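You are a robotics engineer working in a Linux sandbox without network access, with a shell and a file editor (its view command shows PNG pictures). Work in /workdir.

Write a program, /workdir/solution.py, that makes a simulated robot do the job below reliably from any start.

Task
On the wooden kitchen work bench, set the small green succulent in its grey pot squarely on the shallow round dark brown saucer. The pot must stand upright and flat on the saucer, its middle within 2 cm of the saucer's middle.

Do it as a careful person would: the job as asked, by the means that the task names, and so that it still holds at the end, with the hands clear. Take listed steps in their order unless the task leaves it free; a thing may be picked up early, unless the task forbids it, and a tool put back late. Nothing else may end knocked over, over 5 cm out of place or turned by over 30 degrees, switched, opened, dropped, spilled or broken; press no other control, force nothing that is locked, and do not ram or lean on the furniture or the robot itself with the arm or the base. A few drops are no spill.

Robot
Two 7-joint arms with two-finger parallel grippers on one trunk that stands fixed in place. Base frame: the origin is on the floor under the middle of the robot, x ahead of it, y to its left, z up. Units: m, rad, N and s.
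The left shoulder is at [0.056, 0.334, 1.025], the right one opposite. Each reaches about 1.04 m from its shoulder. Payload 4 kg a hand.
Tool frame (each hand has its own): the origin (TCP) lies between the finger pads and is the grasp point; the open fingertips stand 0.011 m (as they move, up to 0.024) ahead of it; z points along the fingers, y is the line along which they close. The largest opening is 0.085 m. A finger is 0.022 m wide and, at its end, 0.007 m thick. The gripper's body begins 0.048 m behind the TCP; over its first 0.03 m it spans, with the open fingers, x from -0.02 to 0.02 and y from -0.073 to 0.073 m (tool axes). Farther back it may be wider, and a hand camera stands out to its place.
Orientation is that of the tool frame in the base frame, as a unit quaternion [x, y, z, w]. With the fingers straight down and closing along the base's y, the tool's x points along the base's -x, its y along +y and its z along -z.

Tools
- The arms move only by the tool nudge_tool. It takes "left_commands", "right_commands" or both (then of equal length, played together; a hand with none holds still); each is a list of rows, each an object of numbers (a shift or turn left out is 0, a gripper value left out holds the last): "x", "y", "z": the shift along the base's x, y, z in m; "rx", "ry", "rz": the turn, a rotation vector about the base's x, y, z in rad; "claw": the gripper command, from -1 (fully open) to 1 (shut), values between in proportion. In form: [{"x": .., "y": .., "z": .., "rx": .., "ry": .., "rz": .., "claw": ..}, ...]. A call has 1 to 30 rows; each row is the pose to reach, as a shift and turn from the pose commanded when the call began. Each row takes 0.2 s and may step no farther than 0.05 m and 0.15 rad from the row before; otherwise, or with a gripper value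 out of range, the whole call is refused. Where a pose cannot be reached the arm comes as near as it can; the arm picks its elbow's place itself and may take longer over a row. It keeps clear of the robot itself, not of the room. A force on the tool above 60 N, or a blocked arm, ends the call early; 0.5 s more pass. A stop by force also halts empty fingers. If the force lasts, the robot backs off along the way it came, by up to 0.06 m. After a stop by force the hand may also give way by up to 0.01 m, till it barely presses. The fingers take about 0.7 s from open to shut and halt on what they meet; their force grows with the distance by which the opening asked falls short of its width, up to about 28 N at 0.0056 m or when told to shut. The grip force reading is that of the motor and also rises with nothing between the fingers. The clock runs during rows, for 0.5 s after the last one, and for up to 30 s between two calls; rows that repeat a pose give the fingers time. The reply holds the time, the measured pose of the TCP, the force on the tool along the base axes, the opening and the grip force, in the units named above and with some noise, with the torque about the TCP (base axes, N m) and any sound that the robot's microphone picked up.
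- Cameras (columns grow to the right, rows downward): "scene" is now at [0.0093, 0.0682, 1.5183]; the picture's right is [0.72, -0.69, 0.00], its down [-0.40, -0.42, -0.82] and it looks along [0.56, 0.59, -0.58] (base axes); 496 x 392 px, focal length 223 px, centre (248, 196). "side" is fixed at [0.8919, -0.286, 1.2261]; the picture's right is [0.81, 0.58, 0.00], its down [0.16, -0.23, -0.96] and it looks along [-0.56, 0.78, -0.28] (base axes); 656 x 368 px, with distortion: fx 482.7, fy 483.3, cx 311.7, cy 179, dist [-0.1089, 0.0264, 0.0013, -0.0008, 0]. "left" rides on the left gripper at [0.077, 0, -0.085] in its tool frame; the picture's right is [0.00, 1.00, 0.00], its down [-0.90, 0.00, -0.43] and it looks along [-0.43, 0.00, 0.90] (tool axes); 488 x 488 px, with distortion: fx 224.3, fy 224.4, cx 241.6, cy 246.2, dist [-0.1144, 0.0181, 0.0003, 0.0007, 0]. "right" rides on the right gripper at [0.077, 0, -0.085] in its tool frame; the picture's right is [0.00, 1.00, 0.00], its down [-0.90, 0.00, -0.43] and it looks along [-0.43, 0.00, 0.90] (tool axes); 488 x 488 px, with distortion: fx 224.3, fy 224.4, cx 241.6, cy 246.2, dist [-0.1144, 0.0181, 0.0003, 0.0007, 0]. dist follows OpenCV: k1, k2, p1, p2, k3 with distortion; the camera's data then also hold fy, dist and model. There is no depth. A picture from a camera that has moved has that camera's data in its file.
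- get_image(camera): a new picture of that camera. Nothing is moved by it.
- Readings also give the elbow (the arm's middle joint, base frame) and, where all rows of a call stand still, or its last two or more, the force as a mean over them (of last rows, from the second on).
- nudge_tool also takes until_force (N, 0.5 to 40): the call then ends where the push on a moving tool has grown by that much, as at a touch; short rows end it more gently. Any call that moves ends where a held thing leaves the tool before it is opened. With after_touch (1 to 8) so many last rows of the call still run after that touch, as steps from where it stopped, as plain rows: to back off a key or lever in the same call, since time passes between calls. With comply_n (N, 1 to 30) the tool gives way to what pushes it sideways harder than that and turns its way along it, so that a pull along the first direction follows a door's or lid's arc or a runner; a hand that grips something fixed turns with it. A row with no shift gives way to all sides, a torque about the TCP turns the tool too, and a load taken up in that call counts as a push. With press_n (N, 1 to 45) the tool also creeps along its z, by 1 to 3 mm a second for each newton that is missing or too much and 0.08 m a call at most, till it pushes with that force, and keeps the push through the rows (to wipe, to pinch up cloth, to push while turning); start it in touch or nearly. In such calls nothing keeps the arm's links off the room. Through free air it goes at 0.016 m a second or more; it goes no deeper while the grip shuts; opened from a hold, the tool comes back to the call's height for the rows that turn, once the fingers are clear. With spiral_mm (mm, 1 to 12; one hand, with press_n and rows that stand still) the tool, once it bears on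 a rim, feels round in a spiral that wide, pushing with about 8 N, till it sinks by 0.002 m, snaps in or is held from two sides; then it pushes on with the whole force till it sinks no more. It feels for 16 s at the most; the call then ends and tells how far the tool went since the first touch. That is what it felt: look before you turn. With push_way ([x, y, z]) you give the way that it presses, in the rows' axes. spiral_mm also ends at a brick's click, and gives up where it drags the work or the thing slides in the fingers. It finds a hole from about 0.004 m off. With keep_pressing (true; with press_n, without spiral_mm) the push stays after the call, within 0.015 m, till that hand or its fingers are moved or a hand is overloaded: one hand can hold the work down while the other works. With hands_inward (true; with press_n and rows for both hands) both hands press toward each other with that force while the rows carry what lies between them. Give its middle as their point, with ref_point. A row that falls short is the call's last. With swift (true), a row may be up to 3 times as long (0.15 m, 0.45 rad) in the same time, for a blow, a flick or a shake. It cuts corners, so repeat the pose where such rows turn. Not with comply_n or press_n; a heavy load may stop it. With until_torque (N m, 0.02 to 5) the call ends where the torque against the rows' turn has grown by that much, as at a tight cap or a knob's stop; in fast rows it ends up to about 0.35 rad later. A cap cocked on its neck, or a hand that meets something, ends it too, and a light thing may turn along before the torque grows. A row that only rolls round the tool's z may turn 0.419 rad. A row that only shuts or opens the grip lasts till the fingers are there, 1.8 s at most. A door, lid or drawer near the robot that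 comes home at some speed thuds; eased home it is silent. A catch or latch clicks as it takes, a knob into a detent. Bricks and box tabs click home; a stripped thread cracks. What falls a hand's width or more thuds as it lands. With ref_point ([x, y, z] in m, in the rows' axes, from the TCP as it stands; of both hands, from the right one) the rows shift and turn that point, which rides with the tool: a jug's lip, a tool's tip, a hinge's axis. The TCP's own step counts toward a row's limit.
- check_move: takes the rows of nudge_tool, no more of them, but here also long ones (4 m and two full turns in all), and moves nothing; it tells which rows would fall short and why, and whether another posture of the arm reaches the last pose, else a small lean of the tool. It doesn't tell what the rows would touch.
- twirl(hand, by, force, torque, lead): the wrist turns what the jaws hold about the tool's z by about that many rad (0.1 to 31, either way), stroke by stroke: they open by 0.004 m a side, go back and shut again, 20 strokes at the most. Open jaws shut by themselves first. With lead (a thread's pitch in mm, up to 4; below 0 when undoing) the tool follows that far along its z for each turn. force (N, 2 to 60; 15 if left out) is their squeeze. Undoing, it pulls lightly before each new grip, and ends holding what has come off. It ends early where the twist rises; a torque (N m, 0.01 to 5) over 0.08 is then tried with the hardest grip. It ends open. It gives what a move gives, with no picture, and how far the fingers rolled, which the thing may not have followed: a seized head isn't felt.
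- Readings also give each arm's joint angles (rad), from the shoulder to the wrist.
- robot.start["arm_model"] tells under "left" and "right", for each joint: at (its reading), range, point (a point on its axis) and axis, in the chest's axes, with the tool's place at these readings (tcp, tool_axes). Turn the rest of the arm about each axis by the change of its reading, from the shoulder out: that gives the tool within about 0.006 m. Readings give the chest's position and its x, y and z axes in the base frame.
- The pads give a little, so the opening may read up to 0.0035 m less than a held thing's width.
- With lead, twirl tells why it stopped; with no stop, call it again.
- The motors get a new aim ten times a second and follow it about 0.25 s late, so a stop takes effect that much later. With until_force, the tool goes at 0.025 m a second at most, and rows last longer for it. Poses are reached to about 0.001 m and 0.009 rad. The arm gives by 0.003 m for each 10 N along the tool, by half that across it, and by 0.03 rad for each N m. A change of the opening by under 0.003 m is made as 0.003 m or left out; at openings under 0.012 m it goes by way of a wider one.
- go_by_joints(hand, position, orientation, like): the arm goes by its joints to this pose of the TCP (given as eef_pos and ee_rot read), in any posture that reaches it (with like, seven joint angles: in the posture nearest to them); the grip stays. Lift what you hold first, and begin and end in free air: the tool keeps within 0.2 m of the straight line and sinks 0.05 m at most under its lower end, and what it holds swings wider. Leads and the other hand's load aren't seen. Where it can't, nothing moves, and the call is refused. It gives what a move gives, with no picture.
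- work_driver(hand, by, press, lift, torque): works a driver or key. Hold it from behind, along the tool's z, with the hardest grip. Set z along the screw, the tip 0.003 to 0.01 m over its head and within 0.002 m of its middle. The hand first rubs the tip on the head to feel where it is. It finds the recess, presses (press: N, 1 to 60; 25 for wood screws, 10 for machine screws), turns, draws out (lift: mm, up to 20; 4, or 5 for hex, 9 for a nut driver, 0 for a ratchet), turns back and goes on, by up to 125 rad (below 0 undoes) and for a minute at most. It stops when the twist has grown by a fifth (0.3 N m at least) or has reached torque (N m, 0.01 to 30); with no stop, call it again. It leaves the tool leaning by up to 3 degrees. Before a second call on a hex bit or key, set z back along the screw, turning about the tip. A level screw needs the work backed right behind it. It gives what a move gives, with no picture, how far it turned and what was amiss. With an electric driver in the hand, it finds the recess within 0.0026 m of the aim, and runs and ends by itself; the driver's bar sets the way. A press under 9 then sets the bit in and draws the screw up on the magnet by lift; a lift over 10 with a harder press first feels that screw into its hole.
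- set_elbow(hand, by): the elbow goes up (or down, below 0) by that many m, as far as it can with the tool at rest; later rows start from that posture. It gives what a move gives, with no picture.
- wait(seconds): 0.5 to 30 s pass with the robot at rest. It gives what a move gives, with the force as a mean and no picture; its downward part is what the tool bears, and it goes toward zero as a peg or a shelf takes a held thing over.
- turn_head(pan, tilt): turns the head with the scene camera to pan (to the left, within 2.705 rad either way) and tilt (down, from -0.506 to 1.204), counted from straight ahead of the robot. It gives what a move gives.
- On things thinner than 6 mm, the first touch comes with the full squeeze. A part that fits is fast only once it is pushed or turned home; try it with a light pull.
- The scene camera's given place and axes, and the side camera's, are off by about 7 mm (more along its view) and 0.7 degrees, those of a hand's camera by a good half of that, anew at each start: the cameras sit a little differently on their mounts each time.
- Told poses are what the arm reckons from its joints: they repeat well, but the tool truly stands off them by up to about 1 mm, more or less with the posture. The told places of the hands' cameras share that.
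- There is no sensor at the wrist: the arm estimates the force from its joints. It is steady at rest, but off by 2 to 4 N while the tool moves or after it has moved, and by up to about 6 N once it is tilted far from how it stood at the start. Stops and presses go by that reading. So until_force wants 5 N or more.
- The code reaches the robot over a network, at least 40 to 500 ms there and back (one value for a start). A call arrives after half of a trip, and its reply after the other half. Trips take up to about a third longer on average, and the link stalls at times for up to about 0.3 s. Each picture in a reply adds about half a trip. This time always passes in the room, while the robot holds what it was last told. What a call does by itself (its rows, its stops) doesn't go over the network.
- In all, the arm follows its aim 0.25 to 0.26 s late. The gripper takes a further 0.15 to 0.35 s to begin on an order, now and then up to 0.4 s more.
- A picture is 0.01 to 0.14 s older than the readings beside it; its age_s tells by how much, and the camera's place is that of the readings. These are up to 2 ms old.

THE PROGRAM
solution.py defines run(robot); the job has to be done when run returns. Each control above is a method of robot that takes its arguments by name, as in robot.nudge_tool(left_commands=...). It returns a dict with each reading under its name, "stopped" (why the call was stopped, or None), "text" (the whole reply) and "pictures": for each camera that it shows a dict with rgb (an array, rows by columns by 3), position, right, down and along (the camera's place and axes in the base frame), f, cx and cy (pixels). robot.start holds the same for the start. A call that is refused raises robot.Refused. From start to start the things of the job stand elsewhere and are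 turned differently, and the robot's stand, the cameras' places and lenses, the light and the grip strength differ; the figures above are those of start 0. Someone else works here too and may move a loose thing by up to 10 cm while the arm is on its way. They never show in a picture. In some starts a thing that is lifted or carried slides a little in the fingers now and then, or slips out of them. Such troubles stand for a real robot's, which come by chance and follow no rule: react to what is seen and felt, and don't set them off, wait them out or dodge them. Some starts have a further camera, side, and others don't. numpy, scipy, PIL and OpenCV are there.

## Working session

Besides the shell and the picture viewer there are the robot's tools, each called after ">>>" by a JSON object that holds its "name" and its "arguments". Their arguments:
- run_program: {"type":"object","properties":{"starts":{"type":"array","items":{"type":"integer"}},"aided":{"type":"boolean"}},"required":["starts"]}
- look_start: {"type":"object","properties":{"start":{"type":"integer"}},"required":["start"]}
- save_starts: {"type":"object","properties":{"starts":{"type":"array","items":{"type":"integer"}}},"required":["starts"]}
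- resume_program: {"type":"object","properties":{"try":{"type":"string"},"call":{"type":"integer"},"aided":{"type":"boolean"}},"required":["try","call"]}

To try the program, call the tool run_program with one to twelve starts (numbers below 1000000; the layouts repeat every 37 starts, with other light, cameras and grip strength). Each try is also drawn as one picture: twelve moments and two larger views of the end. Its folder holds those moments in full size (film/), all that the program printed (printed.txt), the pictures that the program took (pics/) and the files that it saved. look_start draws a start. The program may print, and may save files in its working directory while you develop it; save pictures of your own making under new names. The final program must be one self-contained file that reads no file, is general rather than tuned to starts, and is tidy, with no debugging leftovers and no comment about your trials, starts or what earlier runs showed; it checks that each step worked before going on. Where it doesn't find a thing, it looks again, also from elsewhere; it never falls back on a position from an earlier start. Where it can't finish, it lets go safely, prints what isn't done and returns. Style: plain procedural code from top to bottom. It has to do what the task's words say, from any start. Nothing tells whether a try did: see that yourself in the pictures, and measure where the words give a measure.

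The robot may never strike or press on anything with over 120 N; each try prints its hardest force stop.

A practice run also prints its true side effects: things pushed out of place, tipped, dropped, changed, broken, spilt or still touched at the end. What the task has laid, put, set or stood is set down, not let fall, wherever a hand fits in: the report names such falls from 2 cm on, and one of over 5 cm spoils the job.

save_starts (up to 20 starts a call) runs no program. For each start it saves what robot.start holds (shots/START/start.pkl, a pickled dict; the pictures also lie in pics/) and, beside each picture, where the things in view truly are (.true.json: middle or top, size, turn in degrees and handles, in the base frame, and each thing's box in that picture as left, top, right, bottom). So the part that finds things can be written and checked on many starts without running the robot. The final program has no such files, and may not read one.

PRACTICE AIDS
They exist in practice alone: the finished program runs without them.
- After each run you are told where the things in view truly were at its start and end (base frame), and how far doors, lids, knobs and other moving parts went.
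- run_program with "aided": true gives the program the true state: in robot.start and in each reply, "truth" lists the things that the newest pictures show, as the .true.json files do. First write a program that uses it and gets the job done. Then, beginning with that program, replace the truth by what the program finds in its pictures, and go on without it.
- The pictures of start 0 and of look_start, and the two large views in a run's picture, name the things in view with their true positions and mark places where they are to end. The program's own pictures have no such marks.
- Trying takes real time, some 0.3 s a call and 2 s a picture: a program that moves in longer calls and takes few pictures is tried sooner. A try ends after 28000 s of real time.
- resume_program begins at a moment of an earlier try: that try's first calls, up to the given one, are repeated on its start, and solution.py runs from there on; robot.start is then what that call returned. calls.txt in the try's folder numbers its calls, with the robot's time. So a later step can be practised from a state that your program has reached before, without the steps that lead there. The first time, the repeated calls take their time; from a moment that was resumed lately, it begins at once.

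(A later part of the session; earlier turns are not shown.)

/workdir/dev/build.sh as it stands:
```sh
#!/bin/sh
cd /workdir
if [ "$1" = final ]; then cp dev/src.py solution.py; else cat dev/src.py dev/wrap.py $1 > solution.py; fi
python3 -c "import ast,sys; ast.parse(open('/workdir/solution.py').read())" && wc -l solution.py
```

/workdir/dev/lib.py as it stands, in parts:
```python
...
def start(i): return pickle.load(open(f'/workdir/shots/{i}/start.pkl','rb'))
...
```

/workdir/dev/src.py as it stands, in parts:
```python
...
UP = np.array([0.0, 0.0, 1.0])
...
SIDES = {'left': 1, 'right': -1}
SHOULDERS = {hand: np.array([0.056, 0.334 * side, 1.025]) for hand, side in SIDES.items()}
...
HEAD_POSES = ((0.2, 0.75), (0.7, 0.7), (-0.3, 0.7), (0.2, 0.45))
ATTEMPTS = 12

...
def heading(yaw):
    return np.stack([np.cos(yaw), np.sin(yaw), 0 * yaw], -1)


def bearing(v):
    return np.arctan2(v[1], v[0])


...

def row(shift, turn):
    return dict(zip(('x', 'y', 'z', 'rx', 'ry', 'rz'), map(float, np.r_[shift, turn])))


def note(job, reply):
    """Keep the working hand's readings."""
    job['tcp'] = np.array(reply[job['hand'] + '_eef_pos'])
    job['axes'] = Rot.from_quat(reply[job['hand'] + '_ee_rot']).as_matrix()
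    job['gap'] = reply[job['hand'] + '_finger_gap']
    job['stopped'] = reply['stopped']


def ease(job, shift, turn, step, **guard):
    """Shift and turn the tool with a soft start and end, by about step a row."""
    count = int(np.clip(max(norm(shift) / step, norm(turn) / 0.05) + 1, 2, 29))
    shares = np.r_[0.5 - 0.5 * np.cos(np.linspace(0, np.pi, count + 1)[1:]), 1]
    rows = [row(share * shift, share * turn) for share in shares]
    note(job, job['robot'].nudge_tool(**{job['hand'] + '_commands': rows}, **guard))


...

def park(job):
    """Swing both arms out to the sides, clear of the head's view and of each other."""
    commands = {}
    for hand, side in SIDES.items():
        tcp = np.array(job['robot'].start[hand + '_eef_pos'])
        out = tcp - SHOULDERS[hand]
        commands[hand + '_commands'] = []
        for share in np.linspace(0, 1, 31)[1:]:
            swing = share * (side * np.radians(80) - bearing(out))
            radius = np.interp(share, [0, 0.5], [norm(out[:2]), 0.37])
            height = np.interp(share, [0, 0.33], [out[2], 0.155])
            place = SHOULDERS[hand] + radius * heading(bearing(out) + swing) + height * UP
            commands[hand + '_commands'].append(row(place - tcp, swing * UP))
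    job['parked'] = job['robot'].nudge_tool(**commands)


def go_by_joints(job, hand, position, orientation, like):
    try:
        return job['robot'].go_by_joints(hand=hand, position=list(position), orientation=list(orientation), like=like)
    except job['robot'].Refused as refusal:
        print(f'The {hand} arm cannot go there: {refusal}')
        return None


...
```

>>> {"name": "run_program", "arguments": {"starts": [7,8,14,13,10,3,18,9], "aided": true}}

```text
start 7: the program ran to its end; ended at 106 s after 65 calls; force stops 0; side effects: none; picture: runs/012_start7/film.png
truly, at the start (base frame, m): succulent middle [0.969, 0.061, 0.902], turned 114.0 degrees; small dish middle [0.785, -0.007, 0.86], turned 20.0 degrees; coffee mill crank middle [0.79, -0.412, 1.039], turned to 0.0 degrees (shut 0.0, open 360.0)
truly, at the end (base frame, m): succulent middle [0.785, -0.006, 0.908], turned 98.0 degrees; small dish middle [0.785, -0.006, 0.86], turned 20.0 degrees; kitchen scale tare button middle [0.897, -0.246, 0.869], slid to -0.0 (shut 0.0, open 0.002)
truly, parts that move: coffee mill crank turns from 0 (shut) to 360 (open) degrees: 0 at the start, 0 to 0 on the way, 0 at the end; kitchen scale tare button slides from 0 (shut) to 2 (open) mm: -0 at the start, -0 to -0 on the way, -0 at the end; second bench drawer slides from 0 (shut) to 400 (open) mm: 0 at the start, 0 to 0 on the way, 0 at the end; rice cooker cook button slides from 0 (shut) to 2 (open) mm: -0 at the start, -0 to -0 on the way, -0 at the end; rice cooker lid release button slides from 0 (shut) to 2 (open) mm: -0 at the start, -0 to -0 on the way, -0 at the end; rice cooker menu button slides from 0 (shut) to 2 (open) mm: -0 at the start, -0 to -0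 on the way, -0 at the end; third bench drawer slides from 0 (shut) to 400 (open) mm: 0 at the start, 0 to 0 on the way, 0 at the end; coffee mill drawer slides from 0 (shut) to 65 (open) mm: -0 at the start, -0 to -0 on the way, -0 at the end
FAULTS [('belief', 0.07, 0.04, -0.03)]
The saucer does not show under the pot.
The pot stands 1.1 mm from the saucer's middle and leans by 1.1 degrees.
Done: the pot stands flat in the middle of the saucer.
t 106.3 cpu 3 pics 26

start 8: the program ran to its end; ended at 251 s after 151 calls; force stops 0; side effects: none; picture: runs/012_start8/film.png
truly, at the start (base frame, m): succulent middle [0.95, 0.116, 0.902], turned -74.0 degrees; small dish middle [0.594, -0.182, 0.86], turned -164.0 degrees
truly, at the end (base frame, m): succulent middle [0.587, -0.198, 0.908], turned -103.0 degrees; small dish middle [0.587, -0.199, 0.86], turned -160.0 degrees; coffee mill crank middle [0.79, -0.341, 1.039], turned to 0.0 degrees (shut 0.0, open 360.0); egg steamer switch middle [0.292, -0.9, 0.91], slid to 0.0 (shut 0.0, open 0.01); mug middle [0.751, -0.351, 0.895], turned -5.0 degrees; coffee mill hopper middle [0.835, -0.297, 0.969], turned -135.0 degrees; egg steamer cover middle [0.365, -0.973, 0.992], turned -135.0 degrees; coffee mill drawer middle [0.827, -0.289, 0.882], slid to -0.0 (shut 0.0, open 0.065); coffee mill middle [0.835, -0.297, 0.898], turned -135.0 degrees; oil pot middle [0.637, -0.481, 0.868], turned -45.0 degrees
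truly, parts that move: coffee mill crank turns from 0 (shut) to 360 (open) degrees: 0 at the start, 0 to 0 on the way, 0 at the end; coffee mill drawer slides from 0 (shut) to 65 (open) mm: -0 at the start, -0 to -0 on the way, -0 at the end; kitchen scale tare button slides from 0 (shut) to 2 (open) mm: -0 at the start, -0 to -0 on the way, -0 at the end; second bench drawer slides from 0 (shut) to 400 (open) mm: 0 at the start, 0 to 0 on the way, 0 at the end; rice cooker cook button slides from 0 (shut) to 2 (open) mm: -0 at the start, -0 to -0 on the way, -0 at the end; third bench drawer slides from 0 (shut) to 400 (open) mm: 0 at the start, 0 to 0 on the way, 0 at the end; rice cooker lid release button slides from 0 (shut) to 2 (open) mm: -0 at the start, -0 to -0 on the way, -0 at the end; rice cooker menu button slides from 0 (shut) to 2 (open) mm: -0 at the start, -0 to -0 on the way, -0 at the end
FAULTS [('drop', 0.075)]
The pot has slid in the fingers.
The pot has slid in the fingers.
The pot has slid in the fingers.
The pot has slid in the fingers.
The pot stands 1.1 mm from the saucer's middle and leans by 0.5 degrees.
Done: the pot stands flat in the middle of the saucer.
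t 250.6 cpu 5 pics 58

start 14: the program ran to its end; ended at 159 s after 98 calls; force stops 0; side effects: none; picture: runs/012_start14/film.png
truly, at the start (base frame, m): succulent middle [0.886, 0.045, 0.902], turned 156.0 degrees; small dish middle [0.702, -0.147, 0.86], turned 164.0 degrees; coffee mill crank middle [0.79, -0.341, 1.039], turned to 0.0 degrees (shut 0.0, open 360.0); mug middle [0.751, -0.351, 0.895], turned -5.0 degrees; oil pot middle [0.637, -0.481, 0.868], turned -45.0 degrees
truly, at the end (base frame, m): succulent middle [0.697, -0.163, 0.908], turned 156.0 degrees; small dish middle [0.696, -0.164, 0.86], turned 171.0 degrees; coffee mill crank middle [0.79, -0.341, 1.039], turned to 0.0 degrees (shut 0.0, open 360.0); coffee mill hopper middle [0.835, -0.297, 0.969], turned -135.0 degrees; mug middle [0.751, -0.351, 0.895], turned -5.0 degrees; coffee mill drawer middle [0.827, -0.289, 0.882], slid to -0.0 (shut 0.0, open 0.065); coffee mill middle [0.835, -0.297, 0.898], turned -135.0 degrees; kitchen scale tare button middle [0.897, -0.176, 0.869], slid to -0.0 (shut 0.0, open 0.002); egg steamer switch middle [0.292, -0.9, 0.91], slid to 0.0 (shut 0.0, open 0.01); egg steamer cover middle [0.365, -0.973, 0.992], turned -135.0 degrees; third bench drawer middle [0.737, -0.203, 0.704], slid to 0.0 (shut 0.0, open 0.4); oil pot middle [0.637, -0.481, 0.868], turned -45.0 degrees
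truly, parts that move: coffee mill crank turns from 0 (shut) to 360 (open) degrees: 0 at the start, 0 to 0 on the way, 0 at the end; coffee mill drawer slides from 0 (shut) to 65 (open) mm: -0 at the start, -0 to -0 on the way, -0 at the end; kitchen scale tare button slides from 0 (shut) to 2 (open) mm: -0 at the start, -0 to -0 on the way, -0 at the end; third bench drawer slides from 0 (shut) to 400 (open) mm: 0 at the start, 0 to 0 on the way, 0 at the end; second bench drawer slides from 0 (shut) to 400 (open) mm: 0 at the start, 0 to 0 on the way, 0 at the end; rice cooker cook button slides from 0 (shut) to 2 (open) mm: -0 at the start, -0 to -0 on the way, -0 at the end; rice cooker lid release button slides from 0 (shut) to 2 (open) mm: -0 at the start, -0 to -0 on the way, -0 at the end; egg steamer switch slides from 0 (shut) to 10 (open) mm: 0 at the start, 0 to 0 on the way, 0 at the end
FAULTS [('lose', 0.06)]
The pot has slid in the fingers.
The pot stands 0.7 mm from the saucer's middle and leans by 0.8 degrees.
Done: the pot stands flat in the middle of the saucer.
t 158.7 cpu 4 pics 39

start 13: the program ran to its end; ended at 108 s after 61 calls; force stops 0; side effects: none; picture: runs/012_start13/film.png
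truly, at the start (base frame, m): succulent middle [0.822, -0.085, 0.902], turned -15.0 degrees; small dish middle [0.637, -0.167, 0.86], turned -81.0 degrees; coffee mill crank middle [0.79, -0.341, 1.039], turned to 0.0 degrees (shut 0.0, open 360.0); oil pot middle [0.637, -0.481, 0.868], turned -45.0 degrees; mug middle [0.751, -0.351, 0.895], turned -5.0 degrees; oil mop middle [0.718, -0.498, 0.904], turned -45.0 degrees; sesame mortar middle [0.538, -0.622, 0.882], turned -45.0 degrees; coffee mill hopper middle [0.835, -0.297, 0.969], turned -135.0 degrees; coffee mill drawer middle [0.827, -0.289, 0.882], slid to -0.0 (shut 0.0, open 0.065); coffee mill middle [0.835, -0.297, 0.898], turned -135.0 degrees; fourth bench drawer middle [0.423, -0.518, 0.704], slid to 0.0 (shut 0.0, open 0.4)
truly, at the end (base frame, m): succulent middle [0.62, -0.177, 0.908], turned -28.0 degrees; small dish middle [0.62, -0.177, 0.86], turned -75.0 degrees; coffee mill crank middle [0.79, -0.341, 1.039], turned to 0.0 degrees (shut 0.0, open 360.0); egg steamer switch middle [0.292, -0.9, 0.91], slid to 0.0 (shut 0.0, open 0.01); coffee mill hopper middle [0.835, -0.297, 0.969], turned -135.0 degrees; mug middle [0.751, -0.351, 0.895], turned -5.0 degrees; coffee mill drawer middle [0.827, -0.289, 0.882], slid to -0.0 (shut 0.0, open 0.065); coffee mill middle [0.835, -0.297, 0.898], turned -135.0 degrees; egg steamer cover middle [0.365, -0.973, 0.992], turned -135.0 degrees; kitchen scale tare button middle [0.897, -0.176, 0.869], slid to -0.0 (shut 0.0, open 0.002); third bench drawer middle [0.737, -0.203, 0.704], slid to 0.0 (shut 0.0, open 0.4)
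truly, parts that move: coffee mill crank turns from 0 (shut) to 360 (open) degrees: 0 at the start, 0 to 0 on the way, 0 at the end; coffee mill drawer slides from 0 (shut) to 65 (open) mm: -0 at the start, -0 to -0 on the way, -0 at the end; fourth bench drawer slides from 0 (shut) to 400 (open) mm: 0 at the start, 0 to 0 on the way, 0 at the end; kitchen scale tare button slides from 0 (shut) to 2 (open) mm: -0 at the start, -0 to -0 on the way, -0 at the end; third bench drawer slides from 0 (shut) to 400 (open) mm: 0 at the start, 0 to 0 on the way, 0 at the end; second bench drawer slides from 0 (shut) to 400 (open) mm: 0 at the start, 0 to 0 on the way, 0 at the end; egg steamer switch slides from 0 (shut) to 10 (open) mm: 0 at the start, 0 to 0 on the way, 0 at the end
FAULTS [('drop', 0.085)]
The pot has slid in the fingers.
The pot stands 89.3 mm from the saucer's middle and leans by 0.0 degrees.
The pot stands 0.7 mm from the saucer's middle and leans by 0.9 degrees.
Done: the pot stands flat in the middle of the saucer.
t 107.5 cpu 3 pics 24

start 10: the program ran to its end; ended at 162 s after 92 calls; force stops 0; side effects: none; picture: runs/012_start10/film.png
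truly, at the start (base frame, m): succulent middle [0.797, 0.046, 0.902], turned -36.0 degrees; small dish middle [0.641, -0.177, 0.86], turned 41.0 degrees; coffee mill crank middle [0.79, -0.341, 1.039], turned to 0.0 degrees (shut 0.0, open 360.0); mug middle [0.75, -0.352, 0.895], turned -5.0 degrees; oil pot middle [0.636, -0.481, 0.868], turned -45.0 degrees
truly, at the end (base frame, m): succulent middle [0.633, -0.202, 0.908], turned -19.0 degrees; small dish middle [0.633, -0.202, 0.86], turned 60.0 degrees; coffee mill crank middle [0.79, -0.341, 1.039], turned to 0.0 degrees (shut 0.0, open 360.0); coffee mill hopper middle [0.834, -0.297, 0.969], turned -135.0 degrees; mug middle [0.75, -0.352, 0.895], turned -5.0 degrees; coffee mill drawer middle [0.826, -0.289, 0.882], slid to -0.0 (shut 0.0, open 0.065); coffee mill middle [0.834, -0.297, 0.898], turned -135.0 degrees; egg steamer cover middle [0.365, -0.973, 0.992], turned -135.0 degrees; kitchen scale tare button middle [0.897, -0.176, 0.869], slid to -0.0 (shut 0.0, open 0.002); oil pot middle [0.636, -0.481, 0.868], turned -45.0 degrees; third bench drawer middle [0.737, -0.203, 0.704], slid to 0.0 (shut 0.0, open 0.4)
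truly, parts that move: coffee mill crank turns from 0 (shut) to 360 (open) degrees: 0 at the start, 0 to 0 on the way, 0 at the end; coffee mill drawer slides from 0 (shut) to 65 (open) mm: -0 at the start, -0 to -0 on the way, -0 at the end; kitchen scale tare button slides from 0 (shut) to 2 (open) mm: -0 at the start, -0 to -0 on the way, -0 at the end; third bench drawer slides from 0 (shut) to 400 (open) mm: 0 at the start, 0 to 0 on the way, 0 at the end; second bench drawer slides from 0 (shut) to 400 (open) mm: 0 at the start, 0 to 0 on the way, 0 at the end; fourth bench drawer slides from 0 (shut) to 400 (open) mm: 0 at the start, 0 to 0 on the way, 0 at the end
FAULTS [('drop', 0.065)]
The pot has slid in the fingers.
The pot stands 0.8 mm from the saucer's middle and leans by 0.4 degrees.
Done: the pot stands flat in the middle of the saucer.
t 161.5 cpu 4 pics 36

start 3: the program ran to its end; ended at 192 s after 104 calls; force stops 0; side effects: none; picture: runs/012_start3/film.png
truly, at the start (base frame, m): succulent middle [0.472, 0.648, 0.902], turned 74.0 degrees; small dish middle [0.605, 0.464, 0.86], turned 76.0 degrees; coffee mill crank middle [0.75, 0.267, 1.039], turned to 0.0 degrees (shut 0.0, open 360.0); oil pot middle [0.74, 0.06, 0.868], turned 0.0 degrees
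truly, at the end (base frame, m): succulent middle [0.62, 0.444, 0.908], turned 52.0 degrees; small dish middle [0.62, 0.444, 0.86], turned 72.0 degrees; coffee mill hopper middle [0.75, 0.33, 0.969], turned -90.0 degrees; coffee mill crank middle [0.75, 0.267, 1.039], turned to 0.0 degrees (shut 0.0, open 360.0); coffee mill drawer middle [0.739, 0.33, 0.882], slid to -0.0 (shut 0.0, open 0.065); coffee mill middle [0.75, 0.33, 0.898], turned -90.0 degrees; kitchen scale middle [0.795, 0.515, 0.859], turned -90.0 degrees; teapot middle [0.731, 0.746, 0.887], turned 150.0 degrees; mug middle [0.729, 0.232, 0.895], turned 40.0 degrees; third bench drawer middle [0.615, 0.327, 0.704], slid to 0.0 (shut 0.0, open 0.4); teapot lid middle [0.847, 0.672, 0.865], turned 0.0 degrees; coffee bean cup middle [0.88, 0.36, 0.875], turned 0.0 degrees
truly, parts that move: coffee mill crank turns from 0 (shut) to 360 (open) degrees: 0 at the start, 0 to 0 on the way, 0 at the end; kitchen scale tare button slides from 0 (shut) to 2 (open) mm: -0 at the start, -0 to -0 on the way, -0 at the end; coffee mill drawer slides from 0 (shut) to 65 (open) mm: -0 at the start, -0 to -0 on the way, -0 at the end; third bench drawer slides from 0 (shut) to 400 (open) mm: 0 at the start, 0 to 0 on the way, 0 at the end; second bench drawer slides from 0 (shut) to 400 (open) mm: 0 at the start, 0 to 0 on the way, 0 at the end; rice cooker cook button slides from 0 (shut) to 2 (open) mm: -0 at the start, -0 to -0 on the way, -0 at the end; rice cooker lid release button slides from 0 (shut) to 2 (open) mm: -0 at the start, -0 to -0 on the way, -0 at the end
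FAULTS [('drop', 0.07)]
The pot has slid in the fingers.
The pot has slid in the fingers.
The pot has slid in the fingers.
The pot stands 0.5 mm from the saucer's middle and leans by 0.3 degrees.
Done: the pot stands flat in the middle of the saucer.
t 191.4 cpu 3 pics 39

start 18: the program ran to its end; ended at 135 s after 76 calls; force stops 0; side effects: none; picture: runs/012_start18/film.png
truly, at the start (base frame, m): succulent middle [0.807, 0.26, 0.902], turned 1.0 degrees; small dish middle [0.795, -0.212, 0.86], turned -86.0 degrees
truly, at the end (base frame, m): succulent middle [0.796, -0.212, 0.908], turned -41.0 degrees; small dish middle [0.796, -0.212, 0.86], turned -86.0 degrees; coffee mill crank middle [1.0, -0.283, 1.039], turned to 0.0 degrees (shut 0.0, open 360.0); coffee mill hopper middle [1.0, -0.22, 0.969], turned -90.0 degrees; mug middle [0.979, -0.318, 0.895], turned 40.0 degrees; coffee mill drawer middle [0.989, -0.22, 0.882], slid to -0.0 (shut 0.0, open 0.065); coffee mill middle [1.0, -0.22, 0.898], turned -90.0 degrees; kitchen scale tare button middle [0.959, -0.09, 0.869], slid to -0.0 (shut 0.0, open 0.002); living room light switch middle [-0.17, 0.988, 1.2], turned to 5.0 degrees (shut -5.0, open 5.0); third bench drawer middle [0.865, -0.223, 0.704], slid to 0.0 (shut 0.0, open 0.4); door phone street door button middle [-0.142, 0.971, 1.395], slid to -0.0 (shut 0.0, open 0.002)
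truly, parts that move: living room light switch turns from -5 (shut) to 5 (open) degrees: 5 at the start, 5 to 5 on the way, 5 at the end; door phone street door button slides from 0 (shut) to 2 (open) mm: -0 at the start, -0 to -0 on the way, -0 at the end; coffee mill crank turns from 0 (shut) to 360 (open) degrees: 0 at the start, 0 to 0 on the way, 0 at the end; kitchen scale tare button slides from 0 (shut) to 2 (open) mm: -0 at the start, -0 to -0 on the way, -0 at the end; coffee mill drawer slides from 0 (shut) to 65 (open) mm: -0 at the start, -0 to -0 on the way, -0 at the end; third bench drawer slides from 0 (shut) to 400 (open) mm: 0 at the start, 0 to 0 on the way, 0 at the end; rice cooker cook button slides from 0 (shut) to 2 (open) mm: -0 at the start, -0 to -0 on the way, -0 at the end; rice cooker lid release button slides from 0 (shut) to 2 (open) mm: -0 at the start, -0 to -0 on the way, -0 at the end
FAULTS [('belief', 0.07, 0.04, -0.03)]
The saucer does not show under the pot.
The pot stands 1.2 mm from the saucer's middle and leans by 0.3 degrees.
Done: the pot stands flat in the middle of the saucer.
t 135.0 cpu 3 pics 31

start 9: the program ran to its end; ended at 81 s after 45 calls; force stops 0; side effects: none; picture: runs/012_start9/film.png
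truly, at the start (base frame, m): succulent middle [1.008, 0.21, 0.902], turned 41.0 degrees; small dish middle [0.726, -0.17, 0.86], turned 133.0 degrees
truly, at the end (base frame, m): succulent middle [0.727, -0.17, 0.908], turned 15.0 degrees; small dish middle [0.727, -0.171, 0.86], turned 133.0 degrees; coffee mill crank middle [0.825, -0.377, 1.039], turned to 0.0 degrees (shut 0.0, open 360.0); coffee mill hopper middle [0.87, -0.332, 0.969], turned -135.0 degrees; mug middle [0.786, -0.387, 0.895], turned -5.0 degrees; coffee mill drawer middle [0.862, -0.324, 0.882], slid to -0.0 (shut 0.0, open 0.065); kitchen scale tare button middle [0.933, -0.211, 0.869], slid to -0.0 (shut 0.0, open 0.002); coffee mill middle [0.87, -0.332, 0.898], turned -135.0 degrees; egg steamer switch middle [0.327, -0.936, 0.91], slid to 0.0 (shut 0.0, open 0.01); third bench drawer middle [0.773, -0.239, 0.704], slid to 0.0 (shut 0.0, open 0.4)
truly, parts that move: coffee mill crank turns from 0 (shut) to 360 (open) degrees: 0 at the start, 0 to 0 on the way, 0 at the end; coffee mill drawer slides from 0 (shut) to 65 (open) mm: -0 at the start, -0 to -0 on the way, -0 at the end; kitchen scale tare button slides from 0 (shut) to 2 (open) mm: -0 at the start, -0 to -0 on the way, -0 at the end; third bench drawer slides from 0 (shut) to 400 (open) mm: 0 at the start, 0 to 0 on the way, 0 at the end; second bench drawer slides from 0 (shut) to 400 (open) mm: 0 at the start, 0 to 0 on the way, 0 at the end; rice cooker lid release button slides from 0 (shut) to 2 (open) mm: -0 at the start, -0 to -0 on the way, -0 at the end; rice cooker cook button slides from 0 (shut) to 2 (open) mm: -0 at the start, -0 to -0 on the way, -0 at the end; rice cooker menu button slides from 0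 (shut) to 2 (open) mm: -0 at the start, -0 to -0 on the way, -0 at the end
FAULTS []
The pot stands 0.5 mm from the saucer's middle and leans by 1.2 degrees.
Done: the pot stands flat in the middle of the saucer.
t 81.0 cpu 2 pics 19
```

```bash
cd /workdir; python3 dev/sum.py '012*'; grep -e 'PIC [0-9] ' -e lift -e nudge runs/012_start7/trace.txt | head -40 | cut -c1-150
```

```text
012_start10 pot, 0.68; sau, 0.91; cal, 149; exam [0.8, 0.1] True; appr [1.0, 1.0, 0.8] True; hold x4 area 0.98-1.00 mid 3.1; SLID 0.62 19 [4.0, -2.0, 26.2] #12; > put_aside; touch 29.4; exam [0.3, 0.3] False; appr [-1.5, -5.6, 9.5] True; insp False pot ([0.658, -0.122, 0.906], 8, 0.847) dish ([0.635, -0.191, 0.875], 34); > put_aside; touch 6.7; exam [1.5, -0.0] True; appr [1.0, 1.3, 0.2] True; hold x6 area 1.00-1.01 mid 3.9; glimpse [0.4, 0.4] (12, 12); touch 6.9; insp True pot ([0.633, -0.202, 0.908], 0, 0.855) dish ([0.633, -0.202, 0.86], 0)
012_start13 pot, 0.79; sau, 0.91; cal, 153; exam [0.3, 0.5] True; appr [-0.2, 1.8, 0.4] True; hold x2 area 1.00-1.00 mid 0.5; SLID 0.58 25 [-2.2, 1.7, 27.0] #10; > put_aside; touch 27.0; exam [0.4, 0.8] True; appr [-0.2, 0.6, 0.2] True; insp False pot ([0.703, -0.144, 0.902], 0, 0.85) dish ([0.619, -0.176, 0.86], 0); hold x4 area 1.00-1.00 mid 0.4; glimpse [0.4, 0.2] (28, 28); touch 7.0; insp True pot ([0.62, -0.177, 0.908], 0, 0.855) dish ([0.62, -0.177, 0.86], 0)
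012_start14 pot, 0.9; sau, 0.92; cal, 152; exam [-0.8, 0.5] True; appr [-0.4, 0.7, 0.3] True; hold x4 area 1.00-1.02 mid 0.6; SLID 0.23 81 [-56.1, 31.8, 31.5] #12; > put_aside; exam [-1.0, 2.1] False; appr [-3.4, -0.5, 9.4] True; insp False pot ([0.748, -0.104, 0.907], 9, 0.846) dish ([0.698, -0.151, 0.875], 35); > put_aside; touch 5.5; exam [0.0, 0.2] True; appr [-0.7, 0.9, 0.4] True; hold x5 area 1.00-1.00 mid 0.5; glimpse [-0.1, -0.1] (19, 19); touch 6.0; insp True pot ([0.697, -0.163, 0.908], 0, 0.855) dish ([0.696, -0.164, 0.86], 0)
012_start18 pot, 0.85; sau, 0.9; cal, 153; exam [0.7, -1.7] True; appr [1.0, -0.5, 0.8] True; hold x10 area 1.00-1.00 mid 0.8; glimpse None (1, 24); > put_aside; touch 1.2; cal, 156; exam [0.3, -0.3] True; appr [-0.5, 0.1, 0.5] True; hold x5 area 1.00-1.01 mid 0.5; glimpse [1.0, 0.5] (25, 25); touch 6.3; insp True pot ([0.796, -0.212, 0.908], 0, 0.855) dish ([0.796, -0.212, 0.86], 0)
012_start3 pot, 0.89; sau, 0.81; cal, 141; exam [0.8, -0.5] True; appr [1.0, -0.9, 0.8] True; hold x3 area 1.00-1.01 mid 0.6; SLID 0.73 32 [6.7, -2.1, 27.3] #11; > put_aside; touch 24.9; exam [1.4, -0.1] True; appr [0.7, -1.1, 0.6] True; SLID 0.64 25 [-0.3, -1.1, 28.3] #19; > put_aside; touch 28.3; appr [0.4, -1.2, 0.5] True; SLID 0.71 17 [-2.3, 0.2, 20.9] #26; > put_aside; touch 20.7; appr [1.0, -0.8, 0.4] True; hold x5 area 1.00-1.01 mid 0.6; glimpse [1.2, -1.2] (19, 19); touch 6.2; insp True pot ([0.62, 0.444, 0.908], 0, 0.855) dish ([0.62, 0.444, 0.86], 0)
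012_start7 pot, 0.75; sau, 0.92; cal, 158; exam [1.3, 0.1] True; appr [1.1, 1.1, 0.9] True; hold x5 area 1.00-1.01 mid 4.8; glimpse None (7, 32); > put_aside; touch 3.5; exam [1.6, 0.2] True; appr [1.0, 0.4, 0.8] True; hold x5 area 0.99-1.02 mid 1.5; glimpse [1.4, 0.7] (28, 28); touch 7.9; insp True pot ([0.785, -0.006, 0.908], 1, 0.855) dish ([0.785, -0.006, 0.86], 0)
012_start8 pot, 0.74; sau, 0.92; cal, 158; exam [1.3, 1.0] True; appr [1.0, 2.0, 0.5] True; hold x1 area 1.00-1.00 mid 0.1; SLID 0.54 12 [-4.6, 3.3, 31.0] #9; > put_aside; touch 31.1; appr [0.4, 1.8, 0.3] True; SLID 0.63 22 [2.4, 1.4, 26.6] #16; > put_aside; touch 26.6; appr [1.0, 1.6, 0.3] True; hold x1 area 0.98-0.98 mid 4.0; SLID 0.55 25 [6.7, -2.0, 29.6] #24; > put_aside; touch 29.6; appr [0.8, 1.4, 0.2] True; hold x3 area 1.00-1.01 mid 0.4; SLID 0.63 11 [-2.5, 3.4, 27.8] #34; > put_aside; touch 26.9; exam [1.2, 1.8] False; appr [-4.0, 1.1, 7.0] True; insp False pot ([0.653, -0.145, 0.905], 5, 0.848) dish ([0.59, -0.184, 0.876], 36); > put_aside; touch 5.3; exam [1.6, 1.0] True; appr [1.2, 1.0, 0.2] True; hold x6 area 1.00-1.01 mid 0.6; glimpse [1.7, 0.3] (30, 30); touch 5.9; insp True pot ([0.587, -0.198, 0.908], 0, 0.855) dish ([0.587, -0.199, 0.86], 0)
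012_start9 pot, 0.84; sau, 0.92; cal, 157; exam [2.3, -1.5] True; appr [1.8, -0.2, -0.0] True; hold x7 area 1.00-1.01 mid 0.6; glimpse [2.0, -1.2] (24, 24); touch 5.8; insp True pot ([0.727, -0.17, 0.908], 1, 0.855) dish ([0.727, -0.171, 0.86], 0)
   6.6   nudge_tool 30 l [0.12, 0.698, 1.1795] F [-1.2, 0.6, 0.3] gap 0.0853    
   7.8   PIC 0 scene pot ([0.969, 0.061, 0.902], 0, 0.85) dish ([0.785, -0.007, 0.86], 0)
  16.6   PIC 1 left pot ([0.969, 0.061, 0.902], 0, 0.85) dish ([0.785, -0.007, 0.86], 0)
  19.2   nudge_tool 8 l [0.8457, 0.1028, 1.0894] F [-0.7, 0.2, 1.6] gap 0.0853    
  19.2   PIC 2 left pot ([0.969, 0.061, 0.902], 0, 0.85) dish ([0.785, -0.007, 0.86], 0)
  21.7   nudge_tool 9 l [0.8542, 0.091, 1.0] F [-0.7, -0.2, 1.2] gap 0.0853    
  21.7   PIC 3 left pot ([0.969, 0.061, 0.902], 0, 0.85) dish ([0.785, -0.007, 0.86], 0)
  23.4   nudge_tool 5 l [0.8645, 0.0899, 0.9599] F [0.7, 1.5, 1.9] gap 0.0853    
  23.4   PIC 4 left pot ([0.969, 0.061, 0.902], 0, 0.85) dish ([0.785, -0.007, 0.86], 0)
  26.0   nudge_tool 5 l [0.8832, 0.0836, 0.9247] F [-0.6, 2.1, 1.6] gap 0.0853    
  26.0   PIC 5 left pot ([0.969, 0.061, 0.902], 0, 0.85) dish ([0.785, -0.007, 0.86], 0)
  28.3   nudge_tool 4 l [0.9074, 0.0783, 0.9005] F [-0.6, 0.1, 1.4] gap 0.0853    
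  28.3   PIC 6 left pot ([0.969, 0.061, 0.902], 0, 0.85) dish ([0.785, -0.007, 0.86], 0)
  32.2   nudge_tool 14 l [0.964, 0.0634, 0.8872] F [-1.6, 1.7, 1.4] gap 0.0853    
  33.9   nudge_tool 1 l [0.9646, 0.0631, 0.887] F [-2.4, 0.3, 1.8] gap 0.0813   q [0.3, 1.2, 0.02, 0.91, -0.29, -0.1, 0.26] 
  33.9   PIC 7 left pot ([0.969, 0.061, 0.902], 0, 0.85) dish ([0.785, -0.007, 0.86], 0)
  33.9   > lift
  36.0     nudge_tool 7 l [0.9646, 0.0633, 0.9129] F [-0.2, 1.0, -2.1] gap 0.0813    
  36.0   < lift True
  36.0   PIC 8 left pot ([0.969, 0.061, 0.928], 0, 0.875) dish ([0.785, -0.007, 0.86], 0)
  39.3   nudge_tool 13 l [0.8791, 0.0282, 0.9137] F [0.4, 0.9, -3.0] gap 0.0813    
  39.3   PIC 9 left pot ([0.883, 0.026, 0.929], 0, 0.876) dish ([0.785, -0.007, 0.86], 0)
  41.3   nudge_tool 6 l [0.846, 0.0149, 0.9133] F [-0.6, -0.1, -0.6] gap 0.0813    
  43.2   nudge_tool 6 l [0.8298, -0.0185, 0.9135] F [-0.9, 1.1, -1.4] gap 0.0813    
  45.2   nudge_tool 6 l [0.8158, -0.0505, 0.9136] F [0.4, 0.9, -2.4] gap 0.0813    
  46.5   nudge_tool 3 l [0.816, -0.0503, 0.9123] F [0.3, -0.1, -1.1] gap 0.0813    
  52.7   nudge_tool 28 l [0.9646, 0.0643, 0.9138] F [0.4, -0.7, -1.3] gap 0.0813    
  56.8     nudge_tool 18 l [0.9651, 0.0643, 0.8898] F [0.7, 0.1, -1.9] gap 0.0813 STOP stopped in row 17 (left hand): the force on the tool changed by
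  57.9   nudge_tool 1 l [0.9643, 0.0643, 0.8899] F [-0.1, -0.6, 1.5] gap 0.0853   q [0.03, 1.27, -0.54, 0.85, 0.23, -0.0, 0.35] 
  60.9   nudge_tool 12 l [0.9109, 0.092, 0.8902] F [-1.6, -0.4, 2.0] gap 0.0853    
  63.9   nudge_tool 12 l [0.8666, 0.1148, 1.0902] F [-2.0, -0.3, 1.0] gap 0.0853    
  66.2   nudge_tool 9 l [0.7066, 0.0058, 1.0899] F [-0.2, 0.3, 1.8] gap 0.0853    
  68.7   nudge_tool 8 l [0.8546, 0.0918, 1.0898] F [-1.6, 0.5, 2.2] gap 0.0853    
  71.2   nudge_tool 9 l [0.8553, 0.0927, 1.0003] F [-1.8, -0.6, 0.7] gap 0.0853    
  72.9   nudge_tool 5 l [0.8644, 0.09, 0.9601] F [-1.2, 1.8, 2.0] gap 0.0853    
  75.5   nudge_tool 5 l [0.8852, 0.0846, 0.9244] F [-1.7, 2.0, 2.2] gap 0.0853    
  77.8   nudge_tool 4 l [0.9081, 0.0782, 0.8995] F [0.2, -1.0, 2.3] gap 0.0853    
  81.7   nudge_tool 14 l [0.9645, 0.0637, 0.8879] F [-0.4, -0.4, 2.5] gap 0.0853    
  83.4   nudge_tool 1 l [0.965, 0.0635, 0.8887] F [-0.7, 0.0, 2.0] gap 0.0833   q [0.31, 1.2, 0.04, 0.9, -0.14, -0.09, 0.1] 
  83.4   > lift
```

```bash
cd /workdir; sed -i 's/^ATTEMPTS = 12/ATTEMPTS = 20/' dev/src.py; dev/build.sh
```

```text
829 solution.py
```

>>> {"name": "resume_program", "arguments": {"try": "008_start7", "call": 13, "aided": true}}

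```text
start 7: the program ran to its end; ended at 28 s after 1 calls; force stops 0; side effects: none; picture: runs/013_start7/film.png
truly, at the start (base frame, m): succulent middle [0.969, 0.061, 0.902], turned 114.0 degrees; small dish middle [0.785, -0.007, 0.86], turned 20.0 degrees; coffee mill crank middle [0.79, -0.412, 1.039], turned to 0.0 degrees (shut 0.0, open 360.0)
truly, at the end (base frame, m): succulent middle [1.034, 0.132, 0.902], turned 111.0 degrees; small dish middle [0.785, -0.007, 0.86], turned 20.0 degrees; bamboo tea whisk middle [1.213, 0.054, 0.905], turned -45.0 degrees; teapot middle [1.115, -0.059, 0.887], turned 105.0 degrees; rice cooker cook button middle [1.275, -0.04, 0.98], slid to -0.0 (shut 0.0, open 0.002); green tea bag middle [1.202, -0.049, 0.854], turned -35.0 degrees; second bench drawer middle [1.052, 0.041, 0.704], slid to 0.0 (shut 0.0, open 0.4); matcha bowl middle [1.308, 0.128, 0.888], turned -45.0 degrees
truly, parts that move: coffee mill crank turns from 0 (shut) to 360 (open) degrees: 0 at the start, 0 to 0 on the way, 0 at the end; kitchen scale tare button slides from 0 (shut) to 2 (open) mm: -0 at the start, -0 to -0 on the way, -0 at the end; second bench drawer slides from 0 (shut) to 400 (open) mm: 0 at the start, 0 to 0 on the way, 0 at the end; rice cooker cook button slides from 0 (shut) to 2 (open) mm: -0 at the start, -0 to -0 on the way, -0 at the end
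Not done: a move was refused (row 1 steps farther than a row can; nothing moved).
t 0 cpu 0 pics 0
```

```bash
cd /workdir; cat > /tmp/p.py <<'EOF'
import sys,numpy as np
sys.path.insert(0,'dev')
import src,lib
class R:
    def nudge_tool(s,**k):
        out=[]
        for h,rows in k.items():
            a=np.array([[0]*6]+[list(r.values()) for r in rows]); d=np.diff(a,axis=0)
            t=np.array(s.start[h.split('_')[0]+'_eef_pos']); o=t-src.SHOULDERS[h.split('_')[0]]
            out.append(f"{h[0]} r {np.linalg.norm(o[:2]):.2f} b {np.degrees(src.bearing(o)):.0f} z {t[2]:.2f} step {np.linalg.norm(d[:,:3],axis=1).max():.3f} {np.linalg.norm(d[:,3:],axis=1).max():.3f}")
        print(s.n,*out,sep=' | ')
for n in range(20):
    r=R(); r.n=n; r.start=lib.start(n); src.park({'robot':r})
EOF
python3 /tmp/p.py
```

```text
0 | l r 0.35 b 71 z 1.06 step 0.012 0.005 | r r 0.49 b 50 z 1.06 step 0.040 0.075
1 | l r 0.27 b 26 z 1.09 step 0.015 0.031 | r r 0.49 b 49 z 1.10 step 0.038 0.075
2 | l r 0.40 b -23 z 1.10 step 0.026 0.060 | r r 0.38 b 21 z 1.14 step 0.023 0.059
3 | l r 0.31 b 15 z 1.17 step 0.015 0.038 | r r 0.49 b 49 z 1.12 step 0.038 0.075
4 | l r 0.43 b -27 z 1.11 step 0.028 0.062 | r r 0.38 b 20 z 1.15 step 0.022 0.058
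5 | l r 0.40 b -22 z 1.15 step 0.024 0.060 | r r 0.36 b 35 z 1.16 step 0.025 0.067
6 | l r 0.39 b -22 z 1.08 step 0.025 0.059 | r r 0.39 b 21 z 1.10 step 0.024 0.059
7 | l r 0.36 b -17 z 1.13 step 0.021 0.057 | r r 0.38 b 21 z 1.16 step 0.022 0.058
8 | l r 0.44 b -29 z 1.06 step 0.031 0.063 | r r 0.34 b 32 z 1.18 step 0.024 0.065
9 | l r 0.39 b -22 z 1.11 step 0.024 0.059 | r r 0.36 b 34 z 1.15 step 0.024 0.066
10 | l r 0.42 b -26 z 1.10 step 0.027 0.061 | r r 0.36 b 17 z 1.14 step 0.021 0.056
11 | l r 0.44 b -28 z 1.08 step 0.029 0.063 | r r 0.32 b 12 z 1.15 step 0.020 0.053
12 | l r 0.36 b 33 z 1.10 step 0.013 0.028 | r r 0.48 b 48 z 1.10 step 0.037 0.074
13 | l r 0.47 b -32 z 1.12 step 0.031 0.065 | r r 0.40 b 5 z 1.10 step 0.021 0.049
14 | l r 0.39 b -22 z 1.16 step 0.023 0.059 | r r 0.37 b 18 z 1.12 step 0.022 0.057
15 | l r 0.37 b -36 z 1.18 step 0.025 0.067 | r r 0.33 b 31 z 1.18 step 0.024 0.065
16 | l r 0.42 b -26 z 1.09 step 0.028 0.062 | r r 0.43 b 27 z 1.08 step 0.029 0.062
17 | l r 0.35 b 71 z 1.14 step 0.005 0.005 | r r 0.49 b 49 z 1.06 step 0.039 0.075
18 | l r 0.39 b -21 z 1.11 step 0.024 0.059 | r r 0.38 b 37 z 1.14 step 0.026 0.068
19 | l r 0.37 b -36 z 1.19 step 0.025 0.068 | r r 0.35 b 33 z 1.17 step 0.024 0.066
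```

```bash
cd /workdir; python3 - <<'EOF'
s=open('dev/src.py').read()
def rep(a,b):
    global s
    assert s.count(a)==1,(s.count(a),a)
    s=s.replace(a,b)
rep('''def row(shift, turn):
    return dict(zip(('x', 'y', 'z', 'rx', 'ry', 'rz'), map(float, np.r_[shift, turn])))
''','''def rows(poses):
    return [dict(zip(('x', 'y', 'z', 'rx', 'ry', 'rz'), pose)) for pose in poses.tolist()]
''')
rep('''    rows = [row(share * shift, share * turn) for share in shares]
    note(job, job['robot'].nudge_tool(**{job['hand'] + '_commands': rows}, **guard))
''','''    commands = {job['hand'] + '_commands': rows(np.outer(shares, np.r_[shift, turn]))}
    note(job, job['robot'].nudge_tool(**commands, **guard))
''')
a=s.index('def park(job):'); b=s.index('def go_by_joints')
s=s[:a]+'''def park(job):
    """Swing both arms out to the sides, clear of the head's view and of each other."""
    shares, paths = np.linspace(0, 1, 61), {}
    for hand, side in SIDES.items():
        out = np.array(job['robot'].start[hand + '_eef_pos']) - SHOULDERS[hand]
        swing = shares * (side * np.radians(80) - bearing(out))
        radius = np.interp(shares, [0, 0.5], [norm(out[:2]), 0.37])
        height = np.interp(shares, [0, 0.33], [out[2], 0.155])
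        places = radius[:, None] * heading(bearing(out) + swing) + np.outer(height, UP)
        paths[hand + '_commands'] = np.c_[places, np.outer(swing, UP)]
    for done in (0, 30):
        commands = {key: rows(path[done + 1:done + 31] - path[done]) for key, path in paths.items()}
        job['parked'] = job['robot'].nudge_tool(**commands)
        if job['parked']['stopped']:
            break


'''+s[b:]
open('dev/src.py','w').write(s)
EOF
sed -i 's/print(s.n,\*out,sep=.*$/print(s.n,*out,sep=" | "); return {"stopped":None}/' /tmp/p.py; python3 /tmp/p.py | head -4; dev/build.sh
```

```text
0 | l r 0.35 b 71 z 1.06 step 0.006 0.003 | r r 0.49 b 50 z 1.06 step 0.020 0.038
0 | l r 0.35 b 71 z 1.06 step 0.001 0.003 | r r 0.49 b 50 z 1.06 step 0.014 0.038
1 | l r 0.27 b 26 z 1.09 step 0.008 0.016 | r r 0.49 b 49 z 1.10 step 0.019 0.038
1 | l r 0.27 b 26 z 1.09 step 0.006 0.016 | r r 0.49 b 49 z 1.10 step 0.014 0.038
830 solution.py
```

>>> {"name": "resume_program", "arguments": {"try": "008_start7", "call": 13, "aided": true}}

```text
start 7: the program ran to its end; ended at 1161 s after 536 calls; force stops 0; side effects: none; picture: runs/014_start7/film.png
truly, at the start (base frame, m): succulent middle [0.969, 0.061, 0.902], turned 114.0 degrees; small dish middle [0.785, -0.007, 0.86], turned 20.0 degrees; coffee mill crank middle [0.79, -0.412, 1.039], turned to 0.0 degrees (shut 0.0, open 360.0)
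truly, at the end (base frame, m): succulent middle [0.866, 0.036, 0.91], turned 137.0 degrees; small dish middle [0.803, -0.007, 0.868], turned 17.0 degrees; coffee mill crank middle [0.79, -0.412, 1.039], turned to 0.0 degrees (shut 0.0, open 360.0); coffee mill hopper middle [0.835, -0.367, 0.969], turned -135.0 degrees; ice shaver crank middle [0.965, -0.583, 1.132], turned to 0.0 degrees (shut 0.0, open 360.0); mug middle [0.751, -0.422, 0.895], turned -5.0 degrees; coffee mill middle [0.835, -0.367, 0.898], turned -135.0 degrees; coffee mill drawer middle [0.827, -0.359, 0.882], slid to -0.0 (shut 0.0, open 0.065); ice shaver lid middle [0.995, -0.613, 1.091], turned to -0.0 degrees (shut 0.0, open 80.0); oil mop middle [0.718, -0.569, 0.904], turned -45.0 degrees; coffee bean cup middle [0.948, -0.438, 0.875], turned -45.0 degrees; oil pot middle [0.637, -0.551, 0.868], turned -45.0 degrees; kitchen scale tare button middle [0.897, -0.246, 0.869], slid to -0.0 (shut 0.0, open 0.002); ice shaver middle [1.004, -0.622, 0.967], turned -135.0 degrees; glass dessert bowl middle [0.99, -0.608, 0.887], turned -45.0 degrees; kitchen scale middle [0.997, -0.268, 0.859], turned -135.0 degrees
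truly, parts that move: coffee mill crank turns from 0 (shut) to 360 (open) degrees: 0 at the start, 0 to 0 on the way, 0 at the end; rice cooker cook button slides from 0 (shut) to 2 (open) mm: -0 at the start, -0 to -0 on the way, -0 at the end; second bench drawer slides from 0 (shut) to 400 (open) mm: 0 at the start, 0 to 0 on the way, 0 at the end; rice cooker lid release button slides from 0 (shut) to 2 (open) mm: -0 at the start, -0 to -0 on the way, -0 at the end; rice cooker menu button slides from 0 (shut) to 2 (open) mm: -0 at the start, -0 to -0 on the way, -0 at the end; kitchen scale tare button slides from 0 (shut) to 2 (open) mm: -0 at the start, -0 to -0 on the way, -0 at the end; rice cooker cancel button slides from 0 (shut) to 2 (open) mm: -0 at the start, -0 to -0 on the way, -0 at the end; coffee mill drawer slides from 0 (shut) to 65 (open) mm: -0 at the start, -0 to -0 on the way, -0 at the end
The arm does not lift the pot here.
The pot has slid in the fingers.
The pot has slid in the fingers.
The pot has slid in the fingers.
The pot is not where it was thought to be; looking again.
The pot is not where it was thought to be; looking again.
The pot is not where it was thought to be; looking again.
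The saucer is not where it was thought to be; looking again.
The saucer is not where it was thought to be; looking again.
The saucer is not where it was thought to be; looking again.
The saucer is not where it was thought to be; looking again.
The saucer is not where it was thought to be; looking again.
The pot is not where it was thought to be; looking again.
The pot is not where it was thought to be; looking again.
The saucer is not where it was thought to be; looking again.
The saucer is not where it was thought to be; looking again.
The saucer is not where it was thought to be; looking again.
The saucer is not where it was thought to be; looking again.
The saucer is not where it was thought to be; looking again.
The saucer is not where it was thought to be; looking again.
The saucer is not where it was thought to be; looking again.
Not done: the pot does not stand flat in the middle of the saucer.
t 1160.6 cpu 52 pics 234
```

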